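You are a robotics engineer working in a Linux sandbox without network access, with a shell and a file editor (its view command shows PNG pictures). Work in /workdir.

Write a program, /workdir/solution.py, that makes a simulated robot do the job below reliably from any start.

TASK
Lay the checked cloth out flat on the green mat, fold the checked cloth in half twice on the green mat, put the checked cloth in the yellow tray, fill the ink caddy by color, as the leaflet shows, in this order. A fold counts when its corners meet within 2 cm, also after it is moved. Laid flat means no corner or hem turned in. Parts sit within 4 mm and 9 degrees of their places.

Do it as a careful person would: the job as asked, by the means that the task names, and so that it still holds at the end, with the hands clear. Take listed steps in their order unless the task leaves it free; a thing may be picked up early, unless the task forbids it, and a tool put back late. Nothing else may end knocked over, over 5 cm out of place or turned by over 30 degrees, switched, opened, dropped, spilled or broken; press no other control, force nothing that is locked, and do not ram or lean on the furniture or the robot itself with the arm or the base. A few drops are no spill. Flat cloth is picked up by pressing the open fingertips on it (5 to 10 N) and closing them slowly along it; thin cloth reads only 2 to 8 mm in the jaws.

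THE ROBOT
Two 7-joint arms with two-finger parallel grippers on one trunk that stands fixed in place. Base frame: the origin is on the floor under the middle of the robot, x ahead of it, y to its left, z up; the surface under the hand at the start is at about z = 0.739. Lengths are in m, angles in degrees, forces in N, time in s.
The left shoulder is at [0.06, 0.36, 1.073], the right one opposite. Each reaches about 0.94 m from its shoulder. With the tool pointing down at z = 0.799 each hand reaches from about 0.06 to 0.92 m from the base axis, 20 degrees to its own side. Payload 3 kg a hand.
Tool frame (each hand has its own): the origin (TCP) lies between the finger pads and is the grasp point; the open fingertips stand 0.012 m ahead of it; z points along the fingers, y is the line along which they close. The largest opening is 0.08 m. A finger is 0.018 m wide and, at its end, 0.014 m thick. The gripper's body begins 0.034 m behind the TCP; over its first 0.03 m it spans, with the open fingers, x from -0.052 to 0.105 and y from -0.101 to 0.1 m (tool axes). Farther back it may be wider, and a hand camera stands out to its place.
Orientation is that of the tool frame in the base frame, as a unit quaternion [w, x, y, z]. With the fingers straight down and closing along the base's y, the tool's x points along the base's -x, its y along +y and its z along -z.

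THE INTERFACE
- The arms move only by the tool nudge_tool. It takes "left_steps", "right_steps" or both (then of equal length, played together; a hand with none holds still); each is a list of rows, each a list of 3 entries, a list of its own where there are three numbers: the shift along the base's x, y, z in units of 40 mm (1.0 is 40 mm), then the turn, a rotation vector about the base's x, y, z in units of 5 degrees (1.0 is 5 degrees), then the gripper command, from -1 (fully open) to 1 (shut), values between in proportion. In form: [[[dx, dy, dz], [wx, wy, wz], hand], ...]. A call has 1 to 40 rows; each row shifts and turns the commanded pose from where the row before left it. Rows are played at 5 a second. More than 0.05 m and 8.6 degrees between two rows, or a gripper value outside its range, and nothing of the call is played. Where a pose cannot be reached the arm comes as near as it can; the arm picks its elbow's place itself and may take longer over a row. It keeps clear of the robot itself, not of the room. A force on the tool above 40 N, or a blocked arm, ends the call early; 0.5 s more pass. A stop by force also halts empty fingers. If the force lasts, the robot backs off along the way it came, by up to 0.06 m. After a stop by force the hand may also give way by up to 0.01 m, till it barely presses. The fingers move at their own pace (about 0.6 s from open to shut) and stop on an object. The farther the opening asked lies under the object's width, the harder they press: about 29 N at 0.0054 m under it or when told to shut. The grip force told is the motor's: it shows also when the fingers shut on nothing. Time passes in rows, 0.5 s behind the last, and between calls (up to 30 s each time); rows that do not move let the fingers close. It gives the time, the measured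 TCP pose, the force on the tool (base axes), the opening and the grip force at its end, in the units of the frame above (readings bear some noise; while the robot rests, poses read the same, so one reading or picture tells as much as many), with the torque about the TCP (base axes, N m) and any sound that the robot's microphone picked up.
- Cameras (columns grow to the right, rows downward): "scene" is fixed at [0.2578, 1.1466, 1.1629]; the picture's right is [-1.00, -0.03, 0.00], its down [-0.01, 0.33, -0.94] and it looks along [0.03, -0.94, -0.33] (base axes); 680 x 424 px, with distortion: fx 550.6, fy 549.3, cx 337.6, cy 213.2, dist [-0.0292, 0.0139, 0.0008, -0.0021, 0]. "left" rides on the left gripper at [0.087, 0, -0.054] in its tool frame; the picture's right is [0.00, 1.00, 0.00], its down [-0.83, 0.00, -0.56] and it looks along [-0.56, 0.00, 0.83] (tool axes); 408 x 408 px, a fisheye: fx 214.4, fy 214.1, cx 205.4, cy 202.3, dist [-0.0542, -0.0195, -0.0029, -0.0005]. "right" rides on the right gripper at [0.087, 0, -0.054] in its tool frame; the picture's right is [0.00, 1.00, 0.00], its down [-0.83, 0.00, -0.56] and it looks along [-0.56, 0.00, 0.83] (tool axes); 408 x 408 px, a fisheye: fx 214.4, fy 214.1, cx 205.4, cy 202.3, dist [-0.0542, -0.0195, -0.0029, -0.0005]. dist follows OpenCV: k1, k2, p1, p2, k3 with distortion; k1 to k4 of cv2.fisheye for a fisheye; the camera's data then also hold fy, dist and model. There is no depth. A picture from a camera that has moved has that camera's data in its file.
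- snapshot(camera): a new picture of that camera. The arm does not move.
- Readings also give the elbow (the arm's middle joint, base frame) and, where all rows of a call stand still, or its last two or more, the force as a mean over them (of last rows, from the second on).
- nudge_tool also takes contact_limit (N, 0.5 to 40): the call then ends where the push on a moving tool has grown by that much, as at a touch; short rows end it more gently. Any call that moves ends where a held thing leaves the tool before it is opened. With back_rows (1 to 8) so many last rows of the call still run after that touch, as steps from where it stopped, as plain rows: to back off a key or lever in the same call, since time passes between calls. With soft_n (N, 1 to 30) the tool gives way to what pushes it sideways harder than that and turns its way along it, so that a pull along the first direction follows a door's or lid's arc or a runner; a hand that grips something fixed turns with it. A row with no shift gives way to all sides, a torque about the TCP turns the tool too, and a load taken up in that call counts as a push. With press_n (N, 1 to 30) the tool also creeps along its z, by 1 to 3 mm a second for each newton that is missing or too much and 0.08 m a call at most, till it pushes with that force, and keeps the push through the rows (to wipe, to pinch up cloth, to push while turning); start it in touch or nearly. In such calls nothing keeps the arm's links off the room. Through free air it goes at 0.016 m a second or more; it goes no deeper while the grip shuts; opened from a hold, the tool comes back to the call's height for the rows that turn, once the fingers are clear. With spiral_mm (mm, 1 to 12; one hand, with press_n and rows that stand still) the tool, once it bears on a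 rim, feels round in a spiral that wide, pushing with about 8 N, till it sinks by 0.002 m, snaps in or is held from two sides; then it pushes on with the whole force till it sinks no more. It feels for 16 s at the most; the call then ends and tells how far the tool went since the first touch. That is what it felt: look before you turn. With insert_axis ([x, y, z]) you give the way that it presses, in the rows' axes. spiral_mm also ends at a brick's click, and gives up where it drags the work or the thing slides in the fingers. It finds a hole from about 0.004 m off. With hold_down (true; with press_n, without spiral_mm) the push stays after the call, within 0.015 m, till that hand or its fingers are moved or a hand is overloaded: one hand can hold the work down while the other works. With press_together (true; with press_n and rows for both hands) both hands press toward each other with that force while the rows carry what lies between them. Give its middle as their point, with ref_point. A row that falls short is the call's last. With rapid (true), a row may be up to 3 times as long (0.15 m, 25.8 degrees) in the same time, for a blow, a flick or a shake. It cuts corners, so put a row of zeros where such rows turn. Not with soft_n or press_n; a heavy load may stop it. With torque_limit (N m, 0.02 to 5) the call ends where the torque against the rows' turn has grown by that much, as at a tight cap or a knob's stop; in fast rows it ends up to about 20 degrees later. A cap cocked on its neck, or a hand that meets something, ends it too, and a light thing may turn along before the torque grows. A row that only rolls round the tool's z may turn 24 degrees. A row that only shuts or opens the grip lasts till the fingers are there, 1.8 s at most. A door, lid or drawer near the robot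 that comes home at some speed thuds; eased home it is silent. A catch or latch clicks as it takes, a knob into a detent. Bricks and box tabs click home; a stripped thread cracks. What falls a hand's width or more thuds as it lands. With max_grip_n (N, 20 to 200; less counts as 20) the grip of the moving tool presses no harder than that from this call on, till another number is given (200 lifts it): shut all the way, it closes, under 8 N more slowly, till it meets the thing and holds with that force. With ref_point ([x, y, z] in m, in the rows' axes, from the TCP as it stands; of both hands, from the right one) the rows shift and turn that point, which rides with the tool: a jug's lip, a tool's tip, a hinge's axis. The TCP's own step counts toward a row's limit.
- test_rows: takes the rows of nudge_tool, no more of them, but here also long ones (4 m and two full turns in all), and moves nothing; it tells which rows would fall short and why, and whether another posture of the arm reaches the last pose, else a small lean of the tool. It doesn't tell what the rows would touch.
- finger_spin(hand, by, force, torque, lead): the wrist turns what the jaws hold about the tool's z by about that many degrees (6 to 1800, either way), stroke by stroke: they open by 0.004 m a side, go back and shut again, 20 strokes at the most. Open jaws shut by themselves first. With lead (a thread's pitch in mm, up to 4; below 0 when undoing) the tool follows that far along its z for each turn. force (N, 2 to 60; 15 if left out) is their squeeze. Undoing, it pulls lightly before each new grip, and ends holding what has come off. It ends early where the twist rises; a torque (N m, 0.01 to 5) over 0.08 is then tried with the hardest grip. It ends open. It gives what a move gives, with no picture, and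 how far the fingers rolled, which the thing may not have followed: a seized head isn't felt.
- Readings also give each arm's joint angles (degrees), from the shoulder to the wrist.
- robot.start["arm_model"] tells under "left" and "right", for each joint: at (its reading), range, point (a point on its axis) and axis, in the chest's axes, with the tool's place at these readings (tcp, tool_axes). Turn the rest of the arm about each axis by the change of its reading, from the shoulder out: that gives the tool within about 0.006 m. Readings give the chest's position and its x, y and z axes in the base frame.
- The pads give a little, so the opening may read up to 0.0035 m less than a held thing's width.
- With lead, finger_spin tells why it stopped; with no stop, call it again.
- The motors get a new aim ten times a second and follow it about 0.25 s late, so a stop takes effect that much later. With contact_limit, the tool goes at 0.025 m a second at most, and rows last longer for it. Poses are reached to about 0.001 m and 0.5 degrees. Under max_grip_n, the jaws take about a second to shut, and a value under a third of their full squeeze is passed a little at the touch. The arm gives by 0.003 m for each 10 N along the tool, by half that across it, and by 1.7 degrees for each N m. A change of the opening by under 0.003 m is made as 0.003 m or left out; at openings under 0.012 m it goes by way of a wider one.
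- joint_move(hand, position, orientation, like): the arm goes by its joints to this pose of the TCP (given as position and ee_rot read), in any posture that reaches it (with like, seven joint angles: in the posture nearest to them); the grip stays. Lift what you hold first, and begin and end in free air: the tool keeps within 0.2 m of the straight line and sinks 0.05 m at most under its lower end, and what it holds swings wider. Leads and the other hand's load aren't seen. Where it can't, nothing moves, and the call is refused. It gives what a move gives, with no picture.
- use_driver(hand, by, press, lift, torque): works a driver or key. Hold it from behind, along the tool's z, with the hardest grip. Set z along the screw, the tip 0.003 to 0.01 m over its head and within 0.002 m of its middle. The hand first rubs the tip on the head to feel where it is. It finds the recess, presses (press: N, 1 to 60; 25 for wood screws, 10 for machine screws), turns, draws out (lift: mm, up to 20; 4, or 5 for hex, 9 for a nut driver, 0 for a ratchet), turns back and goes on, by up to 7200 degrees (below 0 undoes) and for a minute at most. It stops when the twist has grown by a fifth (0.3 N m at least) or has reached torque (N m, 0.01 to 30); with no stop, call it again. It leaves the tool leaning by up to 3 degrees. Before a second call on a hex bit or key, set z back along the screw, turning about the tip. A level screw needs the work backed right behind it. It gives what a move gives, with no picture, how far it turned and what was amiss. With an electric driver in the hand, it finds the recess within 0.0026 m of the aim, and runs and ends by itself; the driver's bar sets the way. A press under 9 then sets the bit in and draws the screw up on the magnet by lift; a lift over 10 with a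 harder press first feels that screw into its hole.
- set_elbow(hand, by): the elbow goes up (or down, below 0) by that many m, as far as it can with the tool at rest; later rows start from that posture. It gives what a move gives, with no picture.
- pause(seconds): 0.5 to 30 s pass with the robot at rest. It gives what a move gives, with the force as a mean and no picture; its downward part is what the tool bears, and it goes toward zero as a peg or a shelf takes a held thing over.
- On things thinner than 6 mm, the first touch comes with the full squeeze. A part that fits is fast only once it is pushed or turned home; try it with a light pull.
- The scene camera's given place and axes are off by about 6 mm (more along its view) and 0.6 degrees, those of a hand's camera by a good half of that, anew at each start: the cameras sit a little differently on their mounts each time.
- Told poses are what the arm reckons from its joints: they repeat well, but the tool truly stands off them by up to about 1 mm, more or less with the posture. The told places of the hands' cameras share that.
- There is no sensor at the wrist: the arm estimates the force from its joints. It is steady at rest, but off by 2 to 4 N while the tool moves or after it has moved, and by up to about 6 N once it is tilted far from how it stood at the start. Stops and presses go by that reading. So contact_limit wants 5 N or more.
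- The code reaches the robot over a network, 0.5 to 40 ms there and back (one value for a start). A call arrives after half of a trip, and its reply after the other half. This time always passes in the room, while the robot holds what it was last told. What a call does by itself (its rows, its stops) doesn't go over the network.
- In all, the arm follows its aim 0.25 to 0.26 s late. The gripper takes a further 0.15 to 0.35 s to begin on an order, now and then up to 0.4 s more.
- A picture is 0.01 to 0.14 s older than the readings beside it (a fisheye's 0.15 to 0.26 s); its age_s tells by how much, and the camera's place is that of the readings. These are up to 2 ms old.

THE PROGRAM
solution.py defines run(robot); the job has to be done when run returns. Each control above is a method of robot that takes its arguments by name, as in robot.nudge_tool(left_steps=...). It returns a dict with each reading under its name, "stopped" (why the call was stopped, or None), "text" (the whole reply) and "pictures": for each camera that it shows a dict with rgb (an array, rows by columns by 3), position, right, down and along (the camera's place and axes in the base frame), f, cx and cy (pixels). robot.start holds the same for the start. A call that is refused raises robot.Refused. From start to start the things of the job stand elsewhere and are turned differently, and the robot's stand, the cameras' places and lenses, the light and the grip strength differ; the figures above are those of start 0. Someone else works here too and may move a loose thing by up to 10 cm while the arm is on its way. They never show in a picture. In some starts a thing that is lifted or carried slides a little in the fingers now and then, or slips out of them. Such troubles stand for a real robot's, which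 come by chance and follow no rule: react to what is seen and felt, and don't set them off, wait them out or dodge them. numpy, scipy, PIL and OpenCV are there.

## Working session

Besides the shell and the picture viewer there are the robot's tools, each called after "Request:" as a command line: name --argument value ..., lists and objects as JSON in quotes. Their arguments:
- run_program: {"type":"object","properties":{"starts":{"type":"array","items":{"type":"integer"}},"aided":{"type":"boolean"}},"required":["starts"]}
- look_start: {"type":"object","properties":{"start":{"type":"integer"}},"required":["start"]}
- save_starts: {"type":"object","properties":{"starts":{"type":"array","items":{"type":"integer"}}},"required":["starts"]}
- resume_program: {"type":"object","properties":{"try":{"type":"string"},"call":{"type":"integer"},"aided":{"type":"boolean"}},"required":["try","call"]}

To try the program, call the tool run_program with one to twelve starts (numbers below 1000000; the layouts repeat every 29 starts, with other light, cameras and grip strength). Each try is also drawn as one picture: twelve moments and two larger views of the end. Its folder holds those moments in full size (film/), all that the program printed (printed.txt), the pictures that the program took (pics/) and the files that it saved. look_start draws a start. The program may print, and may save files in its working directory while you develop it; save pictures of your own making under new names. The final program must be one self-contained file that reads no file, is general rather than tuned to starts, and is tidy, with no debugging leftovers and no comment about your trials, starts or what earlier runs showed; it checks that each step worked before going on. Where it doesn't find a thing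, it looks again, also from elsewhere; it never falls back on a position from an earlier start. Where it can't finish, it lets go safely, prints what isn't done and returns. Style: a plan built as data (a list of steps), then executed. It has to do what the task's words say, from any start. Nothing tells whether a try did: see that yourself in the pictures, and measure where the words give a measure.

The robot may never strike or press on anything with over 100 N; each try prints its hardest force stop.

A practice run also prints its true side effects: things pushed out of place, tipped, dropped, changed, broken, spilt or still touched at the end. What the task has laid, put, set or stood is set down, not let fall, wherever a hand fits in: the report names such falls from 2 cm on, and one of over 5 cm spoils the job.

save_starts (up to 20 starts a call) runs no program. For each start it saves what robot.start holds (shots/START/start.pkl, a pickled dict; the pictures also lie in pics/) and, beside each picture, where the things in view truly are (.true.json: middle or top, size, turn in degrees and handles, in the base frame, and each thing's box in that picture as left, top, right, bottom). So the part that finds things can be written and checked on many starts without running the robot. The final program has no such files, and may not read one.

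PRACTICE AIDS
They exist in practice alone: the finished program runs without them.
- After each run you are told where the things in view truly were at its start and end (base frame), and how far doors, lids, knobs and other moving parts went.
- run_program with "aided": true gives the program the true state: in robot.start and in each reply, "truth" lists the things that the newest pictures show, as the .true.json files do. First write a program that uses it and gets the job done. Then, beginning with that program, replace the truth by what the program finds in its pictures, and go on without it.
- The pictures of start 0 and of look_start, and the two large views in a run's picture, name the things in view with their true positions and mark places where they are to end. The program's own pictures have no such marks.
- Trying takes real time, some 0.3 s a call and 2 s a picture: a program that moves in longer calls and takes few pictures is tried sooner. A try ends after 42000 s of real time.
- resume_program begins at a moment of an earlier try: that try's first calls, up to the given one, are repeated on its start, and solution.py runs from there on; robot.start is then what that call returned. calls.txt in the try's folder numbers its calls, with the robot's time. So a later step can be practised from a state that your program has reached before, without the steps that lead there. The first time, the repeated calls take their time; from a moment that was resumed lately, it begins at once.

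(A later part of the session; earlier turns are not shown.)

```bash
cd /workdir && ls && wc -l src/*.py exp/dev.py && cat src/00_head.py src/10_geometry.py src/20_camera.py
```

```text
__pycache__
exp
pics
runs
shots
solution.py
src
start0
tools
v
   29 src/00_head.py
  169 src/10_geometry.py
   73 src/20_camera.py
  114 src/30_arms.py
  225 src/40_table.py
   89 src/50_sight.py
  297 src/60_cloth.py
   99 exp/dev.py
 1095 total
"""Lay out, fold twice and stow the checked cloth, then fill the ink caddy by colour.

Lengths are in metres and angles in degrees, in the robot's base frame.
"""
from dataclasses import dataclass, field
from itertools import product

import cv2
import numpy as np
from scipy import ndimage
from scipy.optimize import least_squares, minimize
from scipy.spatial import cKDTree
from scipy.spatial.transform import Rotation

HANDS = ("left", "right")
OTHER = {"left": "right", "right": "left"}
SIDE = {"left": 1.0, "right": -1.0}
UP = np.array([0.0, 0.0, 1.0])
ROUGH_TABLE_Z = 0.739
FULL_OPENING = 0.08
FINGERTIP = 0.013
FINGER_WIDTH = 0.018
FINGER_THICKNESS = 0.014


class Trouble(Exception):
    """Something did not go as it should."""


# ---------------------------------------------------------------- geometry

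def unit(v):
    v = np.asarray(v, float)
    return v / max(np.linalg.norm(v), 1e-12)


def heading(angle):
    return np.array([np.cos(np.radians(angle)), np.sin(np.radians(angle))])


def angle_of(v):
    return float(np.degrees(np.arctan2(v[1], v[0])))


def wrap(angle, period=360.0):
    return (angle + period / 2) % period - period / 2


def left_of(v):
    return np.array([-v[1], v[0]])


def at(xy, z):
    """Points of the plan view, lifted to the height z."""
    xy = np.asarray(xy, float)[..., :2]
    return np.concatenate([xy, np.broadcast_to(np.asarray(z, float)[..., None], xy[..., :1].shape)], -1)


def turn(axis, angle):
    return Rotation.from_rotvec(unit(axis) * np.radians(angle))


def facing(yaw, lean=0.0):
    """Fingers down with the camera behind them, seen along yaw; lean swings the fingertips ahead."""
    return turn(UP, yaw) * turn([0, 1, 0], 180.0 - lean)


@dataclass
class Pose:
    p: np.ndarray
    r: Rotation

    def shifted(self, shift):
        return Pose(self.p + shift, self.r)

    def raised(self, height):
        return self.shifted(UP * height)

    def turned(self, swing, pivot):
        return Pose(pivot + swing.apply(self.p - pivot), swing * self.r)

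    def towards(self, other, share):
        swing = (other.r * self.r.inv()).as_rotvec()
        return Pose(self.p + (other.p - self.p) * share, Rotation.from_rotvec(swing * share) * self.r)

    def gap(self, other):
        """Distance and angle to another pose."""
        return np.linalg.norm(other.p - self.p), np.degrees((other.r * self.r.inv()).magnitude())

    @property
    def yaw(self):
        return wrap(angle_of(self.r.apply([0, 1, 0])) - 90.0)

    @property
    def tip(self):
        return self.p + self.r.apply(UP) * FINGERTIP


def on_tips(xy, z, r):
    """The pose that has the fingertips over xy and their lowest edge at the height z."""
    edge = FINGER_WIDTH / 2 * abs(r.apply([1, 0, 0])[2])
    return Pose(at(xy, z + edge) - r.apply(UP) * FINGERTIP, r)


@dataclass
class Rect:
    """A rectangle in the plan view; size[0] lies along yaw."""
    centre: np.ndarray
    size: np.ndarray
    yaw: float

    @property
    def axes(self):
        return np.array([heading(self.yaw), heading(self.yaw + 90)])

    def world(self, local):
        return self.centre + np.asarray(local, float) @ self.axes

    def local(self, xy):
        return (np.asarray(xy, float)[..., :2] - self.centre) @ self.axes.T

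    def corners(self):
        return self.world(np.array([[1, 1], [-1, 1], [-1, -1], [1, -1]]) * self.size / 2)

    def inset(self, xy):
        """How far points lie inside the rectangle; below 0 for those outside."""
        return (self.size / 2 - np.abs(self.local(xy))).min(-1)

    def seen_along(self, yaw):
        """The same rectangle, described by the side that runs most nearly along yaw."""
        quarters = round(wrap(yaw - self.yaw) / 90)
        return Rect(self.centre, self.size[::-1] if quarters % 2 else self.size, wrap(self.yaw + 90 * quarters))

    @staticmethod
    def around(points):
        centre, size, yaw = cv2.minAreaRect(np.asarray(points, np.float32) * 1000)
        return Rect(np.array(centre) / 1000, np.array(size) / 1000, yaw)

    @staticmethod
    def along(outline):
        """The rectangle whose sides follow an outline best."""
        box = Rect.around(outline)

        def varied(v):
            return Rect(box.centre + v[:2] / 1000, box.size + v[2:4] / 1000, box.yaw + v[4])

        return varied(least_squares(lambda v: varied(v).inset(outline) * 1000, np.zeros(5), loss="soft_l1").x)


class Grid:
    """A raster over a rectangle of the plan view."""

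    def __init__(self, rect, cell):
        self.rect, self.cell = rect, cell
        self.shape = tuple(np.round(rect.size / cell).astype(int))
        self.xy = self.world(np.stack(np.indices(self.shape), -1))

    def world(self, index):
        return self.rect.world((np.asarray(index) - (np.array(self.shape) - 1) / 2) * self.cell)

    def index(self, xy):
        return self.rect.local(xy) / self.cell + (np.array(self.shape) - 1) / 2

    def read(self, raster, xy):
        """The raster's values at points; 0 outside it."""
        index = self.index(xy)
        values = ndimage.map_coordinates(raster.astype(np.float32), index.reshape(-1, 2).T, order=1)
        return values.reshape(index.shape[:-1])

    def disc(self, radius):
        across = 2 * max(1, round(radius / self.cell)) + 1
        return cv2.getStructuringElement(cv2.MORPH_ELLIPSE, (across, across))

    def grown(self, mask, radius):
        """The mask widened by radius, or narrowed where that is below 0."""
        operation = cv2.dilate if radius > 0 else cv2.erode
        return operation(mask.astype(np.uint8), self.disc(abs(radius)), borderValue=0) > 0

    def closed(self, mask, radius):
        return self.grown(self.grown(mask, radius), -radius)

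    def opened(self, mask, radius):
        return self.grown(self.grown(mask, -radius), radius)

    def area(self, mask):
        return mask.sum() * self.cell ** 2

    def patches(self, mask, least_area):
        """The connected parts of a mask, the largest first."""
        labels, _ = ndimage.label(mask)
        sizes = np.bincount(labels.ravel())[1:] * self.cell ** 2
        return [labels == k + 1 for k in np.argsort(-sizes) if sizes[k] >= least_area]

    def outline(self, mask):
        contours, _ = cv2.findContours(mask.astype(np.uint8), cv2.RETR_EXTERNAL, cv2.CHAIN_APPROX_NONE)
        return self.world(max(contours, key=len)[:, 0, ::-1])


# ---------------------------------------------------------------- cameras

class Picture:
    """A hand camera's picture. The mount corrects the camera's told place: a shift and a turn in its own axes."""
    WIDEST_RAY = 1.03
    BODY_SLOPE = 0.34
    FINGER_BOXES = ((0.011, -0.002, 0.017, -0.011, 0.015), (0.014, 0.001, 0.030, -0.040, -0.008))

    def __init__(self, data, tool, opening, mount):
        self.data, self.tool, self.opening = data, tool, opening
        self.rgb = np.asarray(data["rgb"], np.float32)
        self.focal = np.array([data["f"], data["fy"]])
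        self.middle = np.array([data["cx"], data["cy"]])
        self.angles = np.linspace(0, 1.3, 400)
        self.radii = self.angles * np.polyval([*data["dist"][::-1], 1.0], self.angles ** 2)
        self.remount(mount)
        self.clear = self.unhidden_pixels()

    def remount(self, mount):
        told = Rotation.from_matrix(np.array([self.data[k] for k in ("right", "down", "along")]).T)
        self.eye = np.asarray(self.data["position"]) + told.apply(mount[:3])
        self.axes = (told * Rotation.from_rotvec(mount[3:])).as_matrix()

    def pixels(self, points):
        seen = (np.asarray(points) - self.eye) @ self.axes
        off_axis = np.maximum(np.hypot(seen[..., 0], seen[..., 1]), 1e-9)
        radius = np.interp(np.arctan2(off_axis, seen[..., 2]), self.angles, self.radii, right=3.0)
        return self.middle + self.focal * seen[..., :2] * (radius / off_axis)[..., None]

    def rays(self, pixels):
        spread = (np.asarray(pixels, float) - self.middle) / self.focal
        radius = np.maximum(np.linalg.norm(spread, axis=-1, keepdims=True), 1e-9)
        angle = np.interp(radius, self.radii, self.angles)
        return np.concatenate([spread / radius * np.sin(angle), np.cos(angle)], -1) @ self.axes.T

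    def on_level(self, pixels, z):
        rays = self.rays(pixels)
        return self.eye + rays * ((z - self.eye[2]) / np.minimum(rays[..., 2:], -1e-3))

    def unhidden_pixels(self):
        """The pixels inside the lens's circle that neither the fingers nor the gripper's body cover."""
        clear = np.zeros(self.rgb.shape[:2], np.uint8)
        radius = self.focal[0] * np.interp(self.WIDEST_RAY, self.angles, self.radii)
        cv2.circle(clear, tuple(np.round(self.middle).astype(int).tolist()), int(radius), 1, -1)
        for side, (half, inner, outer, back, front) in product((1, -1), self.FINGER_BOXES):
            box = np.array(list(product((-half, half), (inner, outer), (back, front))))
            box[:, 1] = side * (box[:, 1] + self.opening / 2)
            corners = self.pixels(self.tool.p + self.tool.r.apply(box))
            cv2.fillConvexPoly(clear, cv2.convexHull(np.round(corners).astype(np.int32)), 0)
        rays = self.rays(np.stack(np.indices(clear.shape)[::-1], -1)) @ self.tool.r.as_matrix()
        clear[rays[..., 2] < -self.BODY_SLOPE * rays[..., 0]] = 0
        return clear

    def colours(self, points):
        """The colours seen at a 2-D array of points, and which of the points are in view."""
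        pixels = self.pixels(points).astype(np.float32)
        return (cv2.remap(self.rgb, pixels, None, cv2.INTER_LINEAR, borderMode=cv2.BORDER_REPLICATE),
                cv2.remap(self.clear, pixels, None, cv2.INTER_NEAREST) > 0)


def plan_view(pictures, grid, z):
    """The level z as seen from above, each spot taken from the camera nearest to it."""
    rgb = np.zeros(grid.shape + (3,), np.float32)
    best = np.full(grid.shape, np.inf)
    points = at(grid.xy, z)
    for picture in pictures:
        colours, seen = picture.colours(points)
        distance = np.where(seen, np.linalg.norm(points - picture.eye, axis=-1), np.inf)
        rgb[distance < best] = colours[distance < best]
        best = np.minimum(best, distance)
    return rgb, np.isfinite(best)
```

```bash
cd /workdir && cat src/30_arms.py src/40_table.py
```

```text
# ---------------------------------------------------------------- arms

class Arms:
    """Moves the two hands by absolute poses and openings, and takes their cameras' pictures."""
    ROW_TIME = 0.2
    WRIST_BACK, WRIST_ASIDE = 0.207, 0.088
    STRETCH_RANGE = (0.235, 0.712)

    def __init__(self, robot):
        self.robot = robot
        self.state = robot.start
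        chest = np.array(robot.start["chest position"])
        self.shoulder = {h: chest + [0.06, 0.36 * SIDE[h], 0.0] for h in HANDS}
        self.asked_opening = {h: FULL_OPENING for h in HANDS}
        self.mount = {h: np.zeros(6) for h in HANDS}

    def pose(self, hand):
        w, x, y, z = self.state[hand + "_ee_rot"]
        return Pose(np.array(self.state[hand + "_position"]), Rotation.from_quat([x, y, z, w]))

    def opening(self, hand):
        return self.state[hand + "_opening"]

    def picture(self, hand):
        data = self.robot.snapshot(camera=hand)["pictures"][hand]
        return Picture(data, self.pose(hand), self.opening(hand), self.mount[hand])

    def bearing(self, hand, xy):
        return angle_of(np.asarray(xy)[:2] - self.shoulder[hand][:2])

    def twist(self, hand, pose):
        """How far the wrist is rolled from the middle of its range."""
        return wrap(pose.yaw - self.bearing(hand, pose.p) + 45 * SIDE[hand])

    def reserve(self, hand, *poses):
        """How much reach is left at the worst of the poses; below 0 where one is out of reach."""
        least = np.inf
        for pose in poses:
            x, y, z = pose.r.inv().apply(self.shoulder[hand] - pose.p)
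            stretch = np.hypot(np.hypot(x, y) - self.WRIST_ASIDE, z + self.WRIST_BACK)
            least = min(least, stretch - self.STRETCH_RANGE[0], self.STRETCH_RANGE[1] - stretch,
                        (152 - abs(self.twist(hand, pose))) * 0.004)
        return least

    def play(self, tracks, **options):
        """Plays a list of (pose, opening) for each hand, a row for each entry. Tells why it stopped, if it did."""
        rows = {}
        for hand, track in tracks.items():
            before = [self.pose(hand)] + [pose for pose, _ in track]
            rows[hand] = [[((pose.p - last.p) / 0.04).tolist(),
                           ((pose.r * last.r.inv()).as_rotvec(degrees=True) / 5).tolist(),
                           float(np.clip(1 - 2 * opening / FULL_OPENING, -1, 1))]
                          for last, (pose, opening) in zip(before, track)]
            self.asked_opening[hand] = track[-1][1]
        for first in range(0, max(map(len, rows.values())), 40):
            steps = {hand + "_steps": rows[hand][first:first + 40] for hand in rows}
            self.state = self.robot.nudge_tool(**steps, **options)
            if self.state["stopped"]:
                break
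        return self.state["stopped"]

    def between(self, hand, start, goal, share):
        """A pose on the way to the goal, with the wrist rolling the way round that its range allows."""
        roll = (self.twist(hand, goal) - self.twist(hand, start)
                + wrap(self.bearing(hand, goal.p) - self.bearing(hand, start.p)))
        if abs(wrap(goal.yaw - start.yaw)) < 20:
            roll = wrap(goal.yaw - start.yaw)
        pose = start.towards(Pose(goal.p, turn(UP, -roll) * goal.r), share)
        return Pose(pose.p, turn(UP, roll * share) * pose.r)

    def glide(self, goals, speed=0.2, opening=None, **options):
        """One straight move of each given hand, easing off at the end. Tells why it stopped, if it did."""
        starts = {hand: self.pose(hand) for hand in goals}
        rows = 1.0
        for hand, goal in goals.items():
            distance, angle = starts[hand].gap(self.between(hand, starts[hand], goal, 0.1))
            rows = max(rows, 10 * distance / (speed * self.ROW_TIME), 10 * angle / 7.5)
        pace = np.ones(int(np.ceil(rows)))
        if speed > 0.06 and rows > 1:
            pace = np.r_[0.5, pace[1:], 0.45, 0.15]
        shares = np.cumsum(pace) / pace.sum()
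        return self.play({hand: [(self.between(hand, starts[hand], goal, share),
                                  self.asked_opening[hand] if opening is None else opening) for share in shares]
                          for hand, goal in goals.items()}, **options)

    def move(self, goals, speed=0.2, opening=None, within=0.004):
        """Brings each given hand to its goal, or raises Trouble."""
        for _ in range(3):
            stopped = self.glide(goals, speed, opening)
            gaps = np.array([self.pose(hand).gap(goal) for hand, goal in goals.items()]).max(0)
            if gaps[0] <= within and gaps[1] <= 0.5 + 400 * within:
                return
            if stopped and "force" in stopped:
                raise Trouble("a hand met something on its way")
        if gaps[0] > within + 0.006 or gaps[1] > 5:
            raise Trouble("a hand cannot reach its goal")

    def lift(self, hands, height, speed=0.15):
        self.move({hand: self.pose(hand).raised(height) for hand in hands}, speed, within=0.01)

    def set_opening(self, hands, opening, **options):
        return self.play({hand: [(self.pose(hand), opening)] for hand in hands}, **options)

    def swing_elbow_out(self, hand):
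        """Close to the shoulder, the arm presses steadily only with its elbow low."""
        above = self.state[hand + "_elbow"][2] - self.shoulder[hand][2]
        if np.linalg.norm((self.pose(hand).p - self.shoulder[hand])[:2]) < 0.42 and above > 0.18:
            self.state = self.robot.set_elbow(hand=hand, by=0.16 - above)

    def touch_down(self, hand, goal, force=5.0, speed=0.015):
        """Goes slowly towards the goal until the hand meets something; tells whether it did."""
        return bool(self.glide({hand: goal}, speed, contact_limit=force))


# ---------------------------------------------------------------- colours

def greenness(rgb):
    red, green, blue = np.moveaxis(rgb, -1, 0)
    return np.where(green > 0.95 * blue, (green - red) / (green + red + 12), 0.0)


def redness(rgb):
    red, green, blue = np.moveaxis(rgb, -1, 0)
    return (red - green - np.maximum(green - blue, 0)) / (red + green + 12)


def yellowness(rgb):
    red, green, blue = np.moveaxis(rgb, -1, 0)
    return (np.minimum(red, green) - blue - 0.5 * np.abs(red - green)) / (green + blue + 12)


def blueness(rgb):
    red, green, blue = np.moveaxis(rgb, -1, 0)
    return np.where(blue > green, (blue - red) / (blue + red + 12), 0.0)


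def without_cast(rgb, bare_table):
    """The colours rescaled so that the bare table, which covers much of the given mask, is grey."""
    samples = rgb[bare_table]
    if len(samples) < 30:
        return rgb
    paleness = samples.min(1)
    pale = samples[paleness >= np.percentile(paleness, 60)]
    unclipped = pale[pale.max(1) < 250]
    white = np.median(unclipped if len(unclipped) > 0.2 * len(pale) else pale, 0) + 1
    return rgb * (white.mean() / white)


# ---------------------------------------------------------------- table and mat

MAT_SIZE = np.array([0.37, 0.41])
MAT_THICKNESS = 0.002


def rough_mat(pictures):
    """The mat's place from its green, or None where too little of it shows."""
    grid = Grid(Rect(np.array([0.62, 0.0]), np.array([1.0, 2.0]), 0.0), 0.005)
    green, other = np.zeros(grid.shape, bool), np.zeros(grid.shape, bool)
    for picture in pictures:
        rgb, seen = picture.colours(at(grid.xy, ROUGH_TABLE_Z))
        green |= seen & (greenness(rgb) > 0.15)
        other |= seen & ~grid.closed(redness(rgb) > 0.2, 0.02)
    patches = grid.patches(grid.opened(green, 0.01), 0.4 * MAT_SIZE.prod())
    if not patches:
        return None
    votes = cv2.GaussianBlur(np.where(patches[0], 1.0, -1.0 * other), (0, 0), 1.0)
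    spots = Grid(Rect(np.zeros(2), MAT_SIZE, 0.0), 0.005).xy
    box = Rect.around(grid.xy[patches[0]]).seen_along(0)

    def placed(v):
        return Rect(box.centre + v[:2] / 100, MAT_SIZE, box.yaw + v[2])

    return placed(minimize(lambda v: -grid.read(votes, placed(v).world(spots)).mean(), np.zeros(3),
                           method="Nelder-Mead", options={"initial_simplex": np.vstack([np.zeros(3), np.eye(3)])}).x)


def mat_edge_pixels(picture):
    """Where the mat's green meets the bare table, to a fraction of a pixel."""
    rgb = cv2.GaussianBlur(picture.rgb, (0, 0), 0.8)
    green = ndimage.binary_opening(greenness(rgb) > 0.13, iterations=2)
    spoilt = ndimage.binary_dilation((redness(rgb) > 0.2) | (picture.clear == 0), iterations=7)
    rim = np.argwhere(green & ~ndimage.binary_erosion(green) & ~spoilt)
    outward = -np.stack(np.gradient(ndimage.gaussian_filter(green * 1.0, 2.5)), -1)[tuple(rim.T)]
    outward /= np.maximum(np.linalg.norm(outward, axis=1, keepdims=True), 1e-9)
    steps = np.linspace(-3.5, 4.5, 17)
    profile = ndimage.map_coordinates(rgb[..., 0], (rim + steps[:, None, None] * outward).T, order=1)
    dark, light = profile[:, :1], profile[:, -1:]
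    rise = np.clip((profile - dark) / np.maximum(light - dark, 1), 0, 1)
    edge = rim + outward * (steps[-1] + 0.25 - 0.5 * rise.sum(1, keepdims=True))
    return edge[light[:, 0] > 1.8 * dark[:, 0], ::-1]


class Table:
    """Knows where the mat lies and how high, and brings the hands and their cameras about over it."""

    def __init__(self, arms):
        self.arms = arms
        self.mat = None
        self.mat_z = ROUGH_TABLE_Z + MAT_THICKNESS

    @property
    def z(self):
        return self.mat_z - MAT_THICKNESS

    def within_reach(self, hand, pose, reserve=0.02):
        """The pose, shifted along the line from the shoulder as little as it takes to reach it."""
        outward = at(heading(self.arms.bearing(hand, pose.p)), 0)
        options = [pose.shifted(outward * shift) for shift in sorted(np.arange(-0.5, 0.3, 0.01), key=abs)]
        return next((p for p in options if self.arms.reserve(hand, p) >= reserve), pose)

    def shortfall(self, hand, spots, r):
        """How much reach the hand lacks to work at all the spots with this orientation."""
        poses = [on_tips(xy, self.mat_z + height, r) for xy in spots for height in (0.0, 0.1)]
        return max(0.012 - self.arms.reserve(hand, *poses), 0.0)

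    def leaning(self, hand, spots, yaw, lean=0.0):
        """The orientation along yaw, as near to the given lean as lets the hand work at all the spots."""
        leans = sorted(range(-40, 23, 2), key=lambda other: abs(other - lean))
        return min((facing(yaw, other) for other in leans), key=lambda r: self.shortfall(hand, spots, r))

    def stance(self, spots, yaws, hands=HANDS):
        """The hand and the orientation, along one of the yaws or against it, that suit work at the spots best."""
        def strain(option):
            hand, r = option
            twist = max(abs(self.arms.twist(hand, on_tips(xy, self.z, r))) for xy in spots)
            distance = np.linalg.norm(np.mean(spots, 0) - self.arms.shoulder[hand][:2])
            return 200 * self.shortfall(hand, spots, r) + 8 * (1 + r.apply(UP)[2]) + (twist / 150) ** 2 + abs(distance - 0.5)

        return min(((hand, self.leaning(hand, spots, yaw + flip)) for hand, yaw, flip in product(hands, yaws, (0, 180))),
                   key=strain)

    def rest_pose(self, hand, clear_of):
        """A place for an idle hand, up and well to its own side of the given point."""
        aside = np.clip(SIDE[hand] * clear_of[1] + 0.42, 0.30, 0.85)
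        xy = np.array([0.38, SIDE[hand] * aside])
        return Pose(at(xy, self.z + 0.27), facing(self.arms.bearing(hand, xy)))

    def make_room(self, hand, xy):
        """Takes the other hand out of the way of work at xy."""
        other = OTHER[hand]
        now, rest = self.arms.pose(other), self.rest_pose(other, xy)
        if SIDE[other] * (rest.p[1] - now.p[1]) > 0.07:
            self.travel({other: rest})

    def travel(self, goals, opening=None, clearance=0.11, speed=0.24):
        """Takes hands to their goals, keeping that high over the table on the way."""
        def lifted(pose):
            return pose.raised(max(0.0, self.z + clearance - pose.p[2]))

        starts = {hand: self.arms.pose(hand) for hand in goals}
        if any(pose.p[2] < self.z + clearance - 0.01 for pose in starts.values()):
            self.arms.move({hand: lifted(pose) for hand, pose in starts.items()}, speed, within=0.01)
        self.arms.move({hand: lifted(pose) for hand, pose in goals.items()}, speed, opening, within=0.008)
        if any(pose.p[2] < self.z + clearance for pose in goals.values()):
            self.arms.move(goals, min(speed, 0.15))

    def look_from(self, hand, pose):
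        pose = self.within_reach(hand, pose)
        self.make_room(hand, pose.p)
        self.travel({hand: pose}, FULL_OPENING)
        return self.arms.picture(hand)

    def look_at(self, hand, xy, height, yaw=None, lean=-12.0):
        """A picture of the spot xy from about that height."""
        yaw = self.arms.bearing(hand, xy) if yaw is None else yaw
        r = facing(yaw, lean)
        eye = at(xy - heading(yaw) * 0.05 * height, self.z + height)
        return self.look_from(hand, Pose(eye - r.apply([0.087, 0.0, -0.054]), r))

    def nearer_hand(self, xy):
        return min(HANDS, key=lambda hand: abs(np.linalg.norm(xy - self.arms.shoulder[hand][:2]) - 0.45))

    def find_mat(self):
        arms = self.arms
        pictures = [arms.picture(hand) for hand in HANDS]
        for aside in (0.22, 0.6, None):
            self.mat = rough_mat(pictures)
            if self.mat is not None:
                return
            if aside is not None:
                self.travel({h: Pose(np.array([0.45, aside * SIDE[h], 1.15]), facing(0)) for h in HANDS})
                pictures += [arms.picture(hand) for hand in HANDS]
        raise Trouble("the green mat is not to be seen")

    def survey(self):
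        """Finds the mat, feels its height, and learns from its edges how the cameras sit on the hands."""
        self.find_mat()
        feeler = self.nearer_hand(self.mat.centre)
        views = {}
        for hand in (OTHER[feeler], feeler):
            bearing = self.arms.bearing(hand, self.mat.centre)
            views[hand] = [self.look_at(hand, self.mat.centre, height, bearing + swing * SIDE[hand], lean)
                           for height, swing, lean in ((0.24, 50, -20), (0.32, 0, -10), (0.18, -30, 5),
                                                       (0.22, -100, -15))]
        self.fit_cameras(views, height_felt=False)
        self.feel_mat(feeler, views[feeler])
        self.fit_cameras(views, height_felt=True)

    def feel_mat(self, hand, pictures):
        grid = Grid(self.mat, 0.005)
        rgb, _ = plan_view(pictures, grid, self.mat_z)
        room = ndimage.distance_transform_edt(np.pad(grid.closed(greenness(rgb) > 0.12, 0.005), 1))[1:-1, 1:-1]
        spot = grid.world(np.unravel_index(room.argmax(), room.shape))
        pose = Pose(at(spot, self.mat_z + FINGERTIP), facing(self.arms.pose(hand).yaw))
        self.travel({hand: pose.raised(0.018)}, opening=0.02)
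        if not self.arms.touch_down(hand, pose.raised(-0.02)):
            raise Trouble("the mat is not where it was seen")
        self.mat_z = self.arms.pose(hand).p[2] - FINGERTIP
        self.arms.lift([hand], 0.1)

    def fit_cameras(self, views, height_felt):
        edges = {hand: [mat_edge_pixels(picture) for picture in views[hand]] for hand in HANDS}
        mount_spread = np.array([0.004] * 3 + [0.007] * 3)

        def unpack(v):
            mat = Rect(self.mat.centre + v[:2] * 0.01, MAT_SIZE + v[4] * 0.001, self.mat.yaw + v[2])
            z = self.mat_z + (0.0 if height_felt else v[3] * 0.01)
            return mat, z, dict(zip(HANDS, v[5:].reshape(2, 6) * mount_spread))

        def misses(v):
            mat, z, mounts = unpack(v)
            out = []
            for hand in HANDS:
                for picture, pixels in zip(views[hand], edges[hand]):
                    picture.remount(mounts[hand])
                    points = picture.on_level(pixels, z)
                    pixel_size = ((points - picture.eye) ** 2).sum(1) / (picture.eye[2] - z) / picture.focal[0]
                    out.append(mat.inset(points) / pixel_size)
            return np.concatenate(out)

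        v = np.zeros(17)
        for gate, scale in ((15.0, 2.0), (2.0, 0.4)):
            near = np.abs(misses(v)) < gate
            if near.sum() < 600:
                raise Trouble("the mat's edges are not to be made out")
            v = least_squares(lambda v: np.r_[misses(v)[near], 0.3 * v], v, loss="soft_l1", f_scale=scale).x
        self.mat, self.mat_z, self.arms.mount = unpack(v)
```

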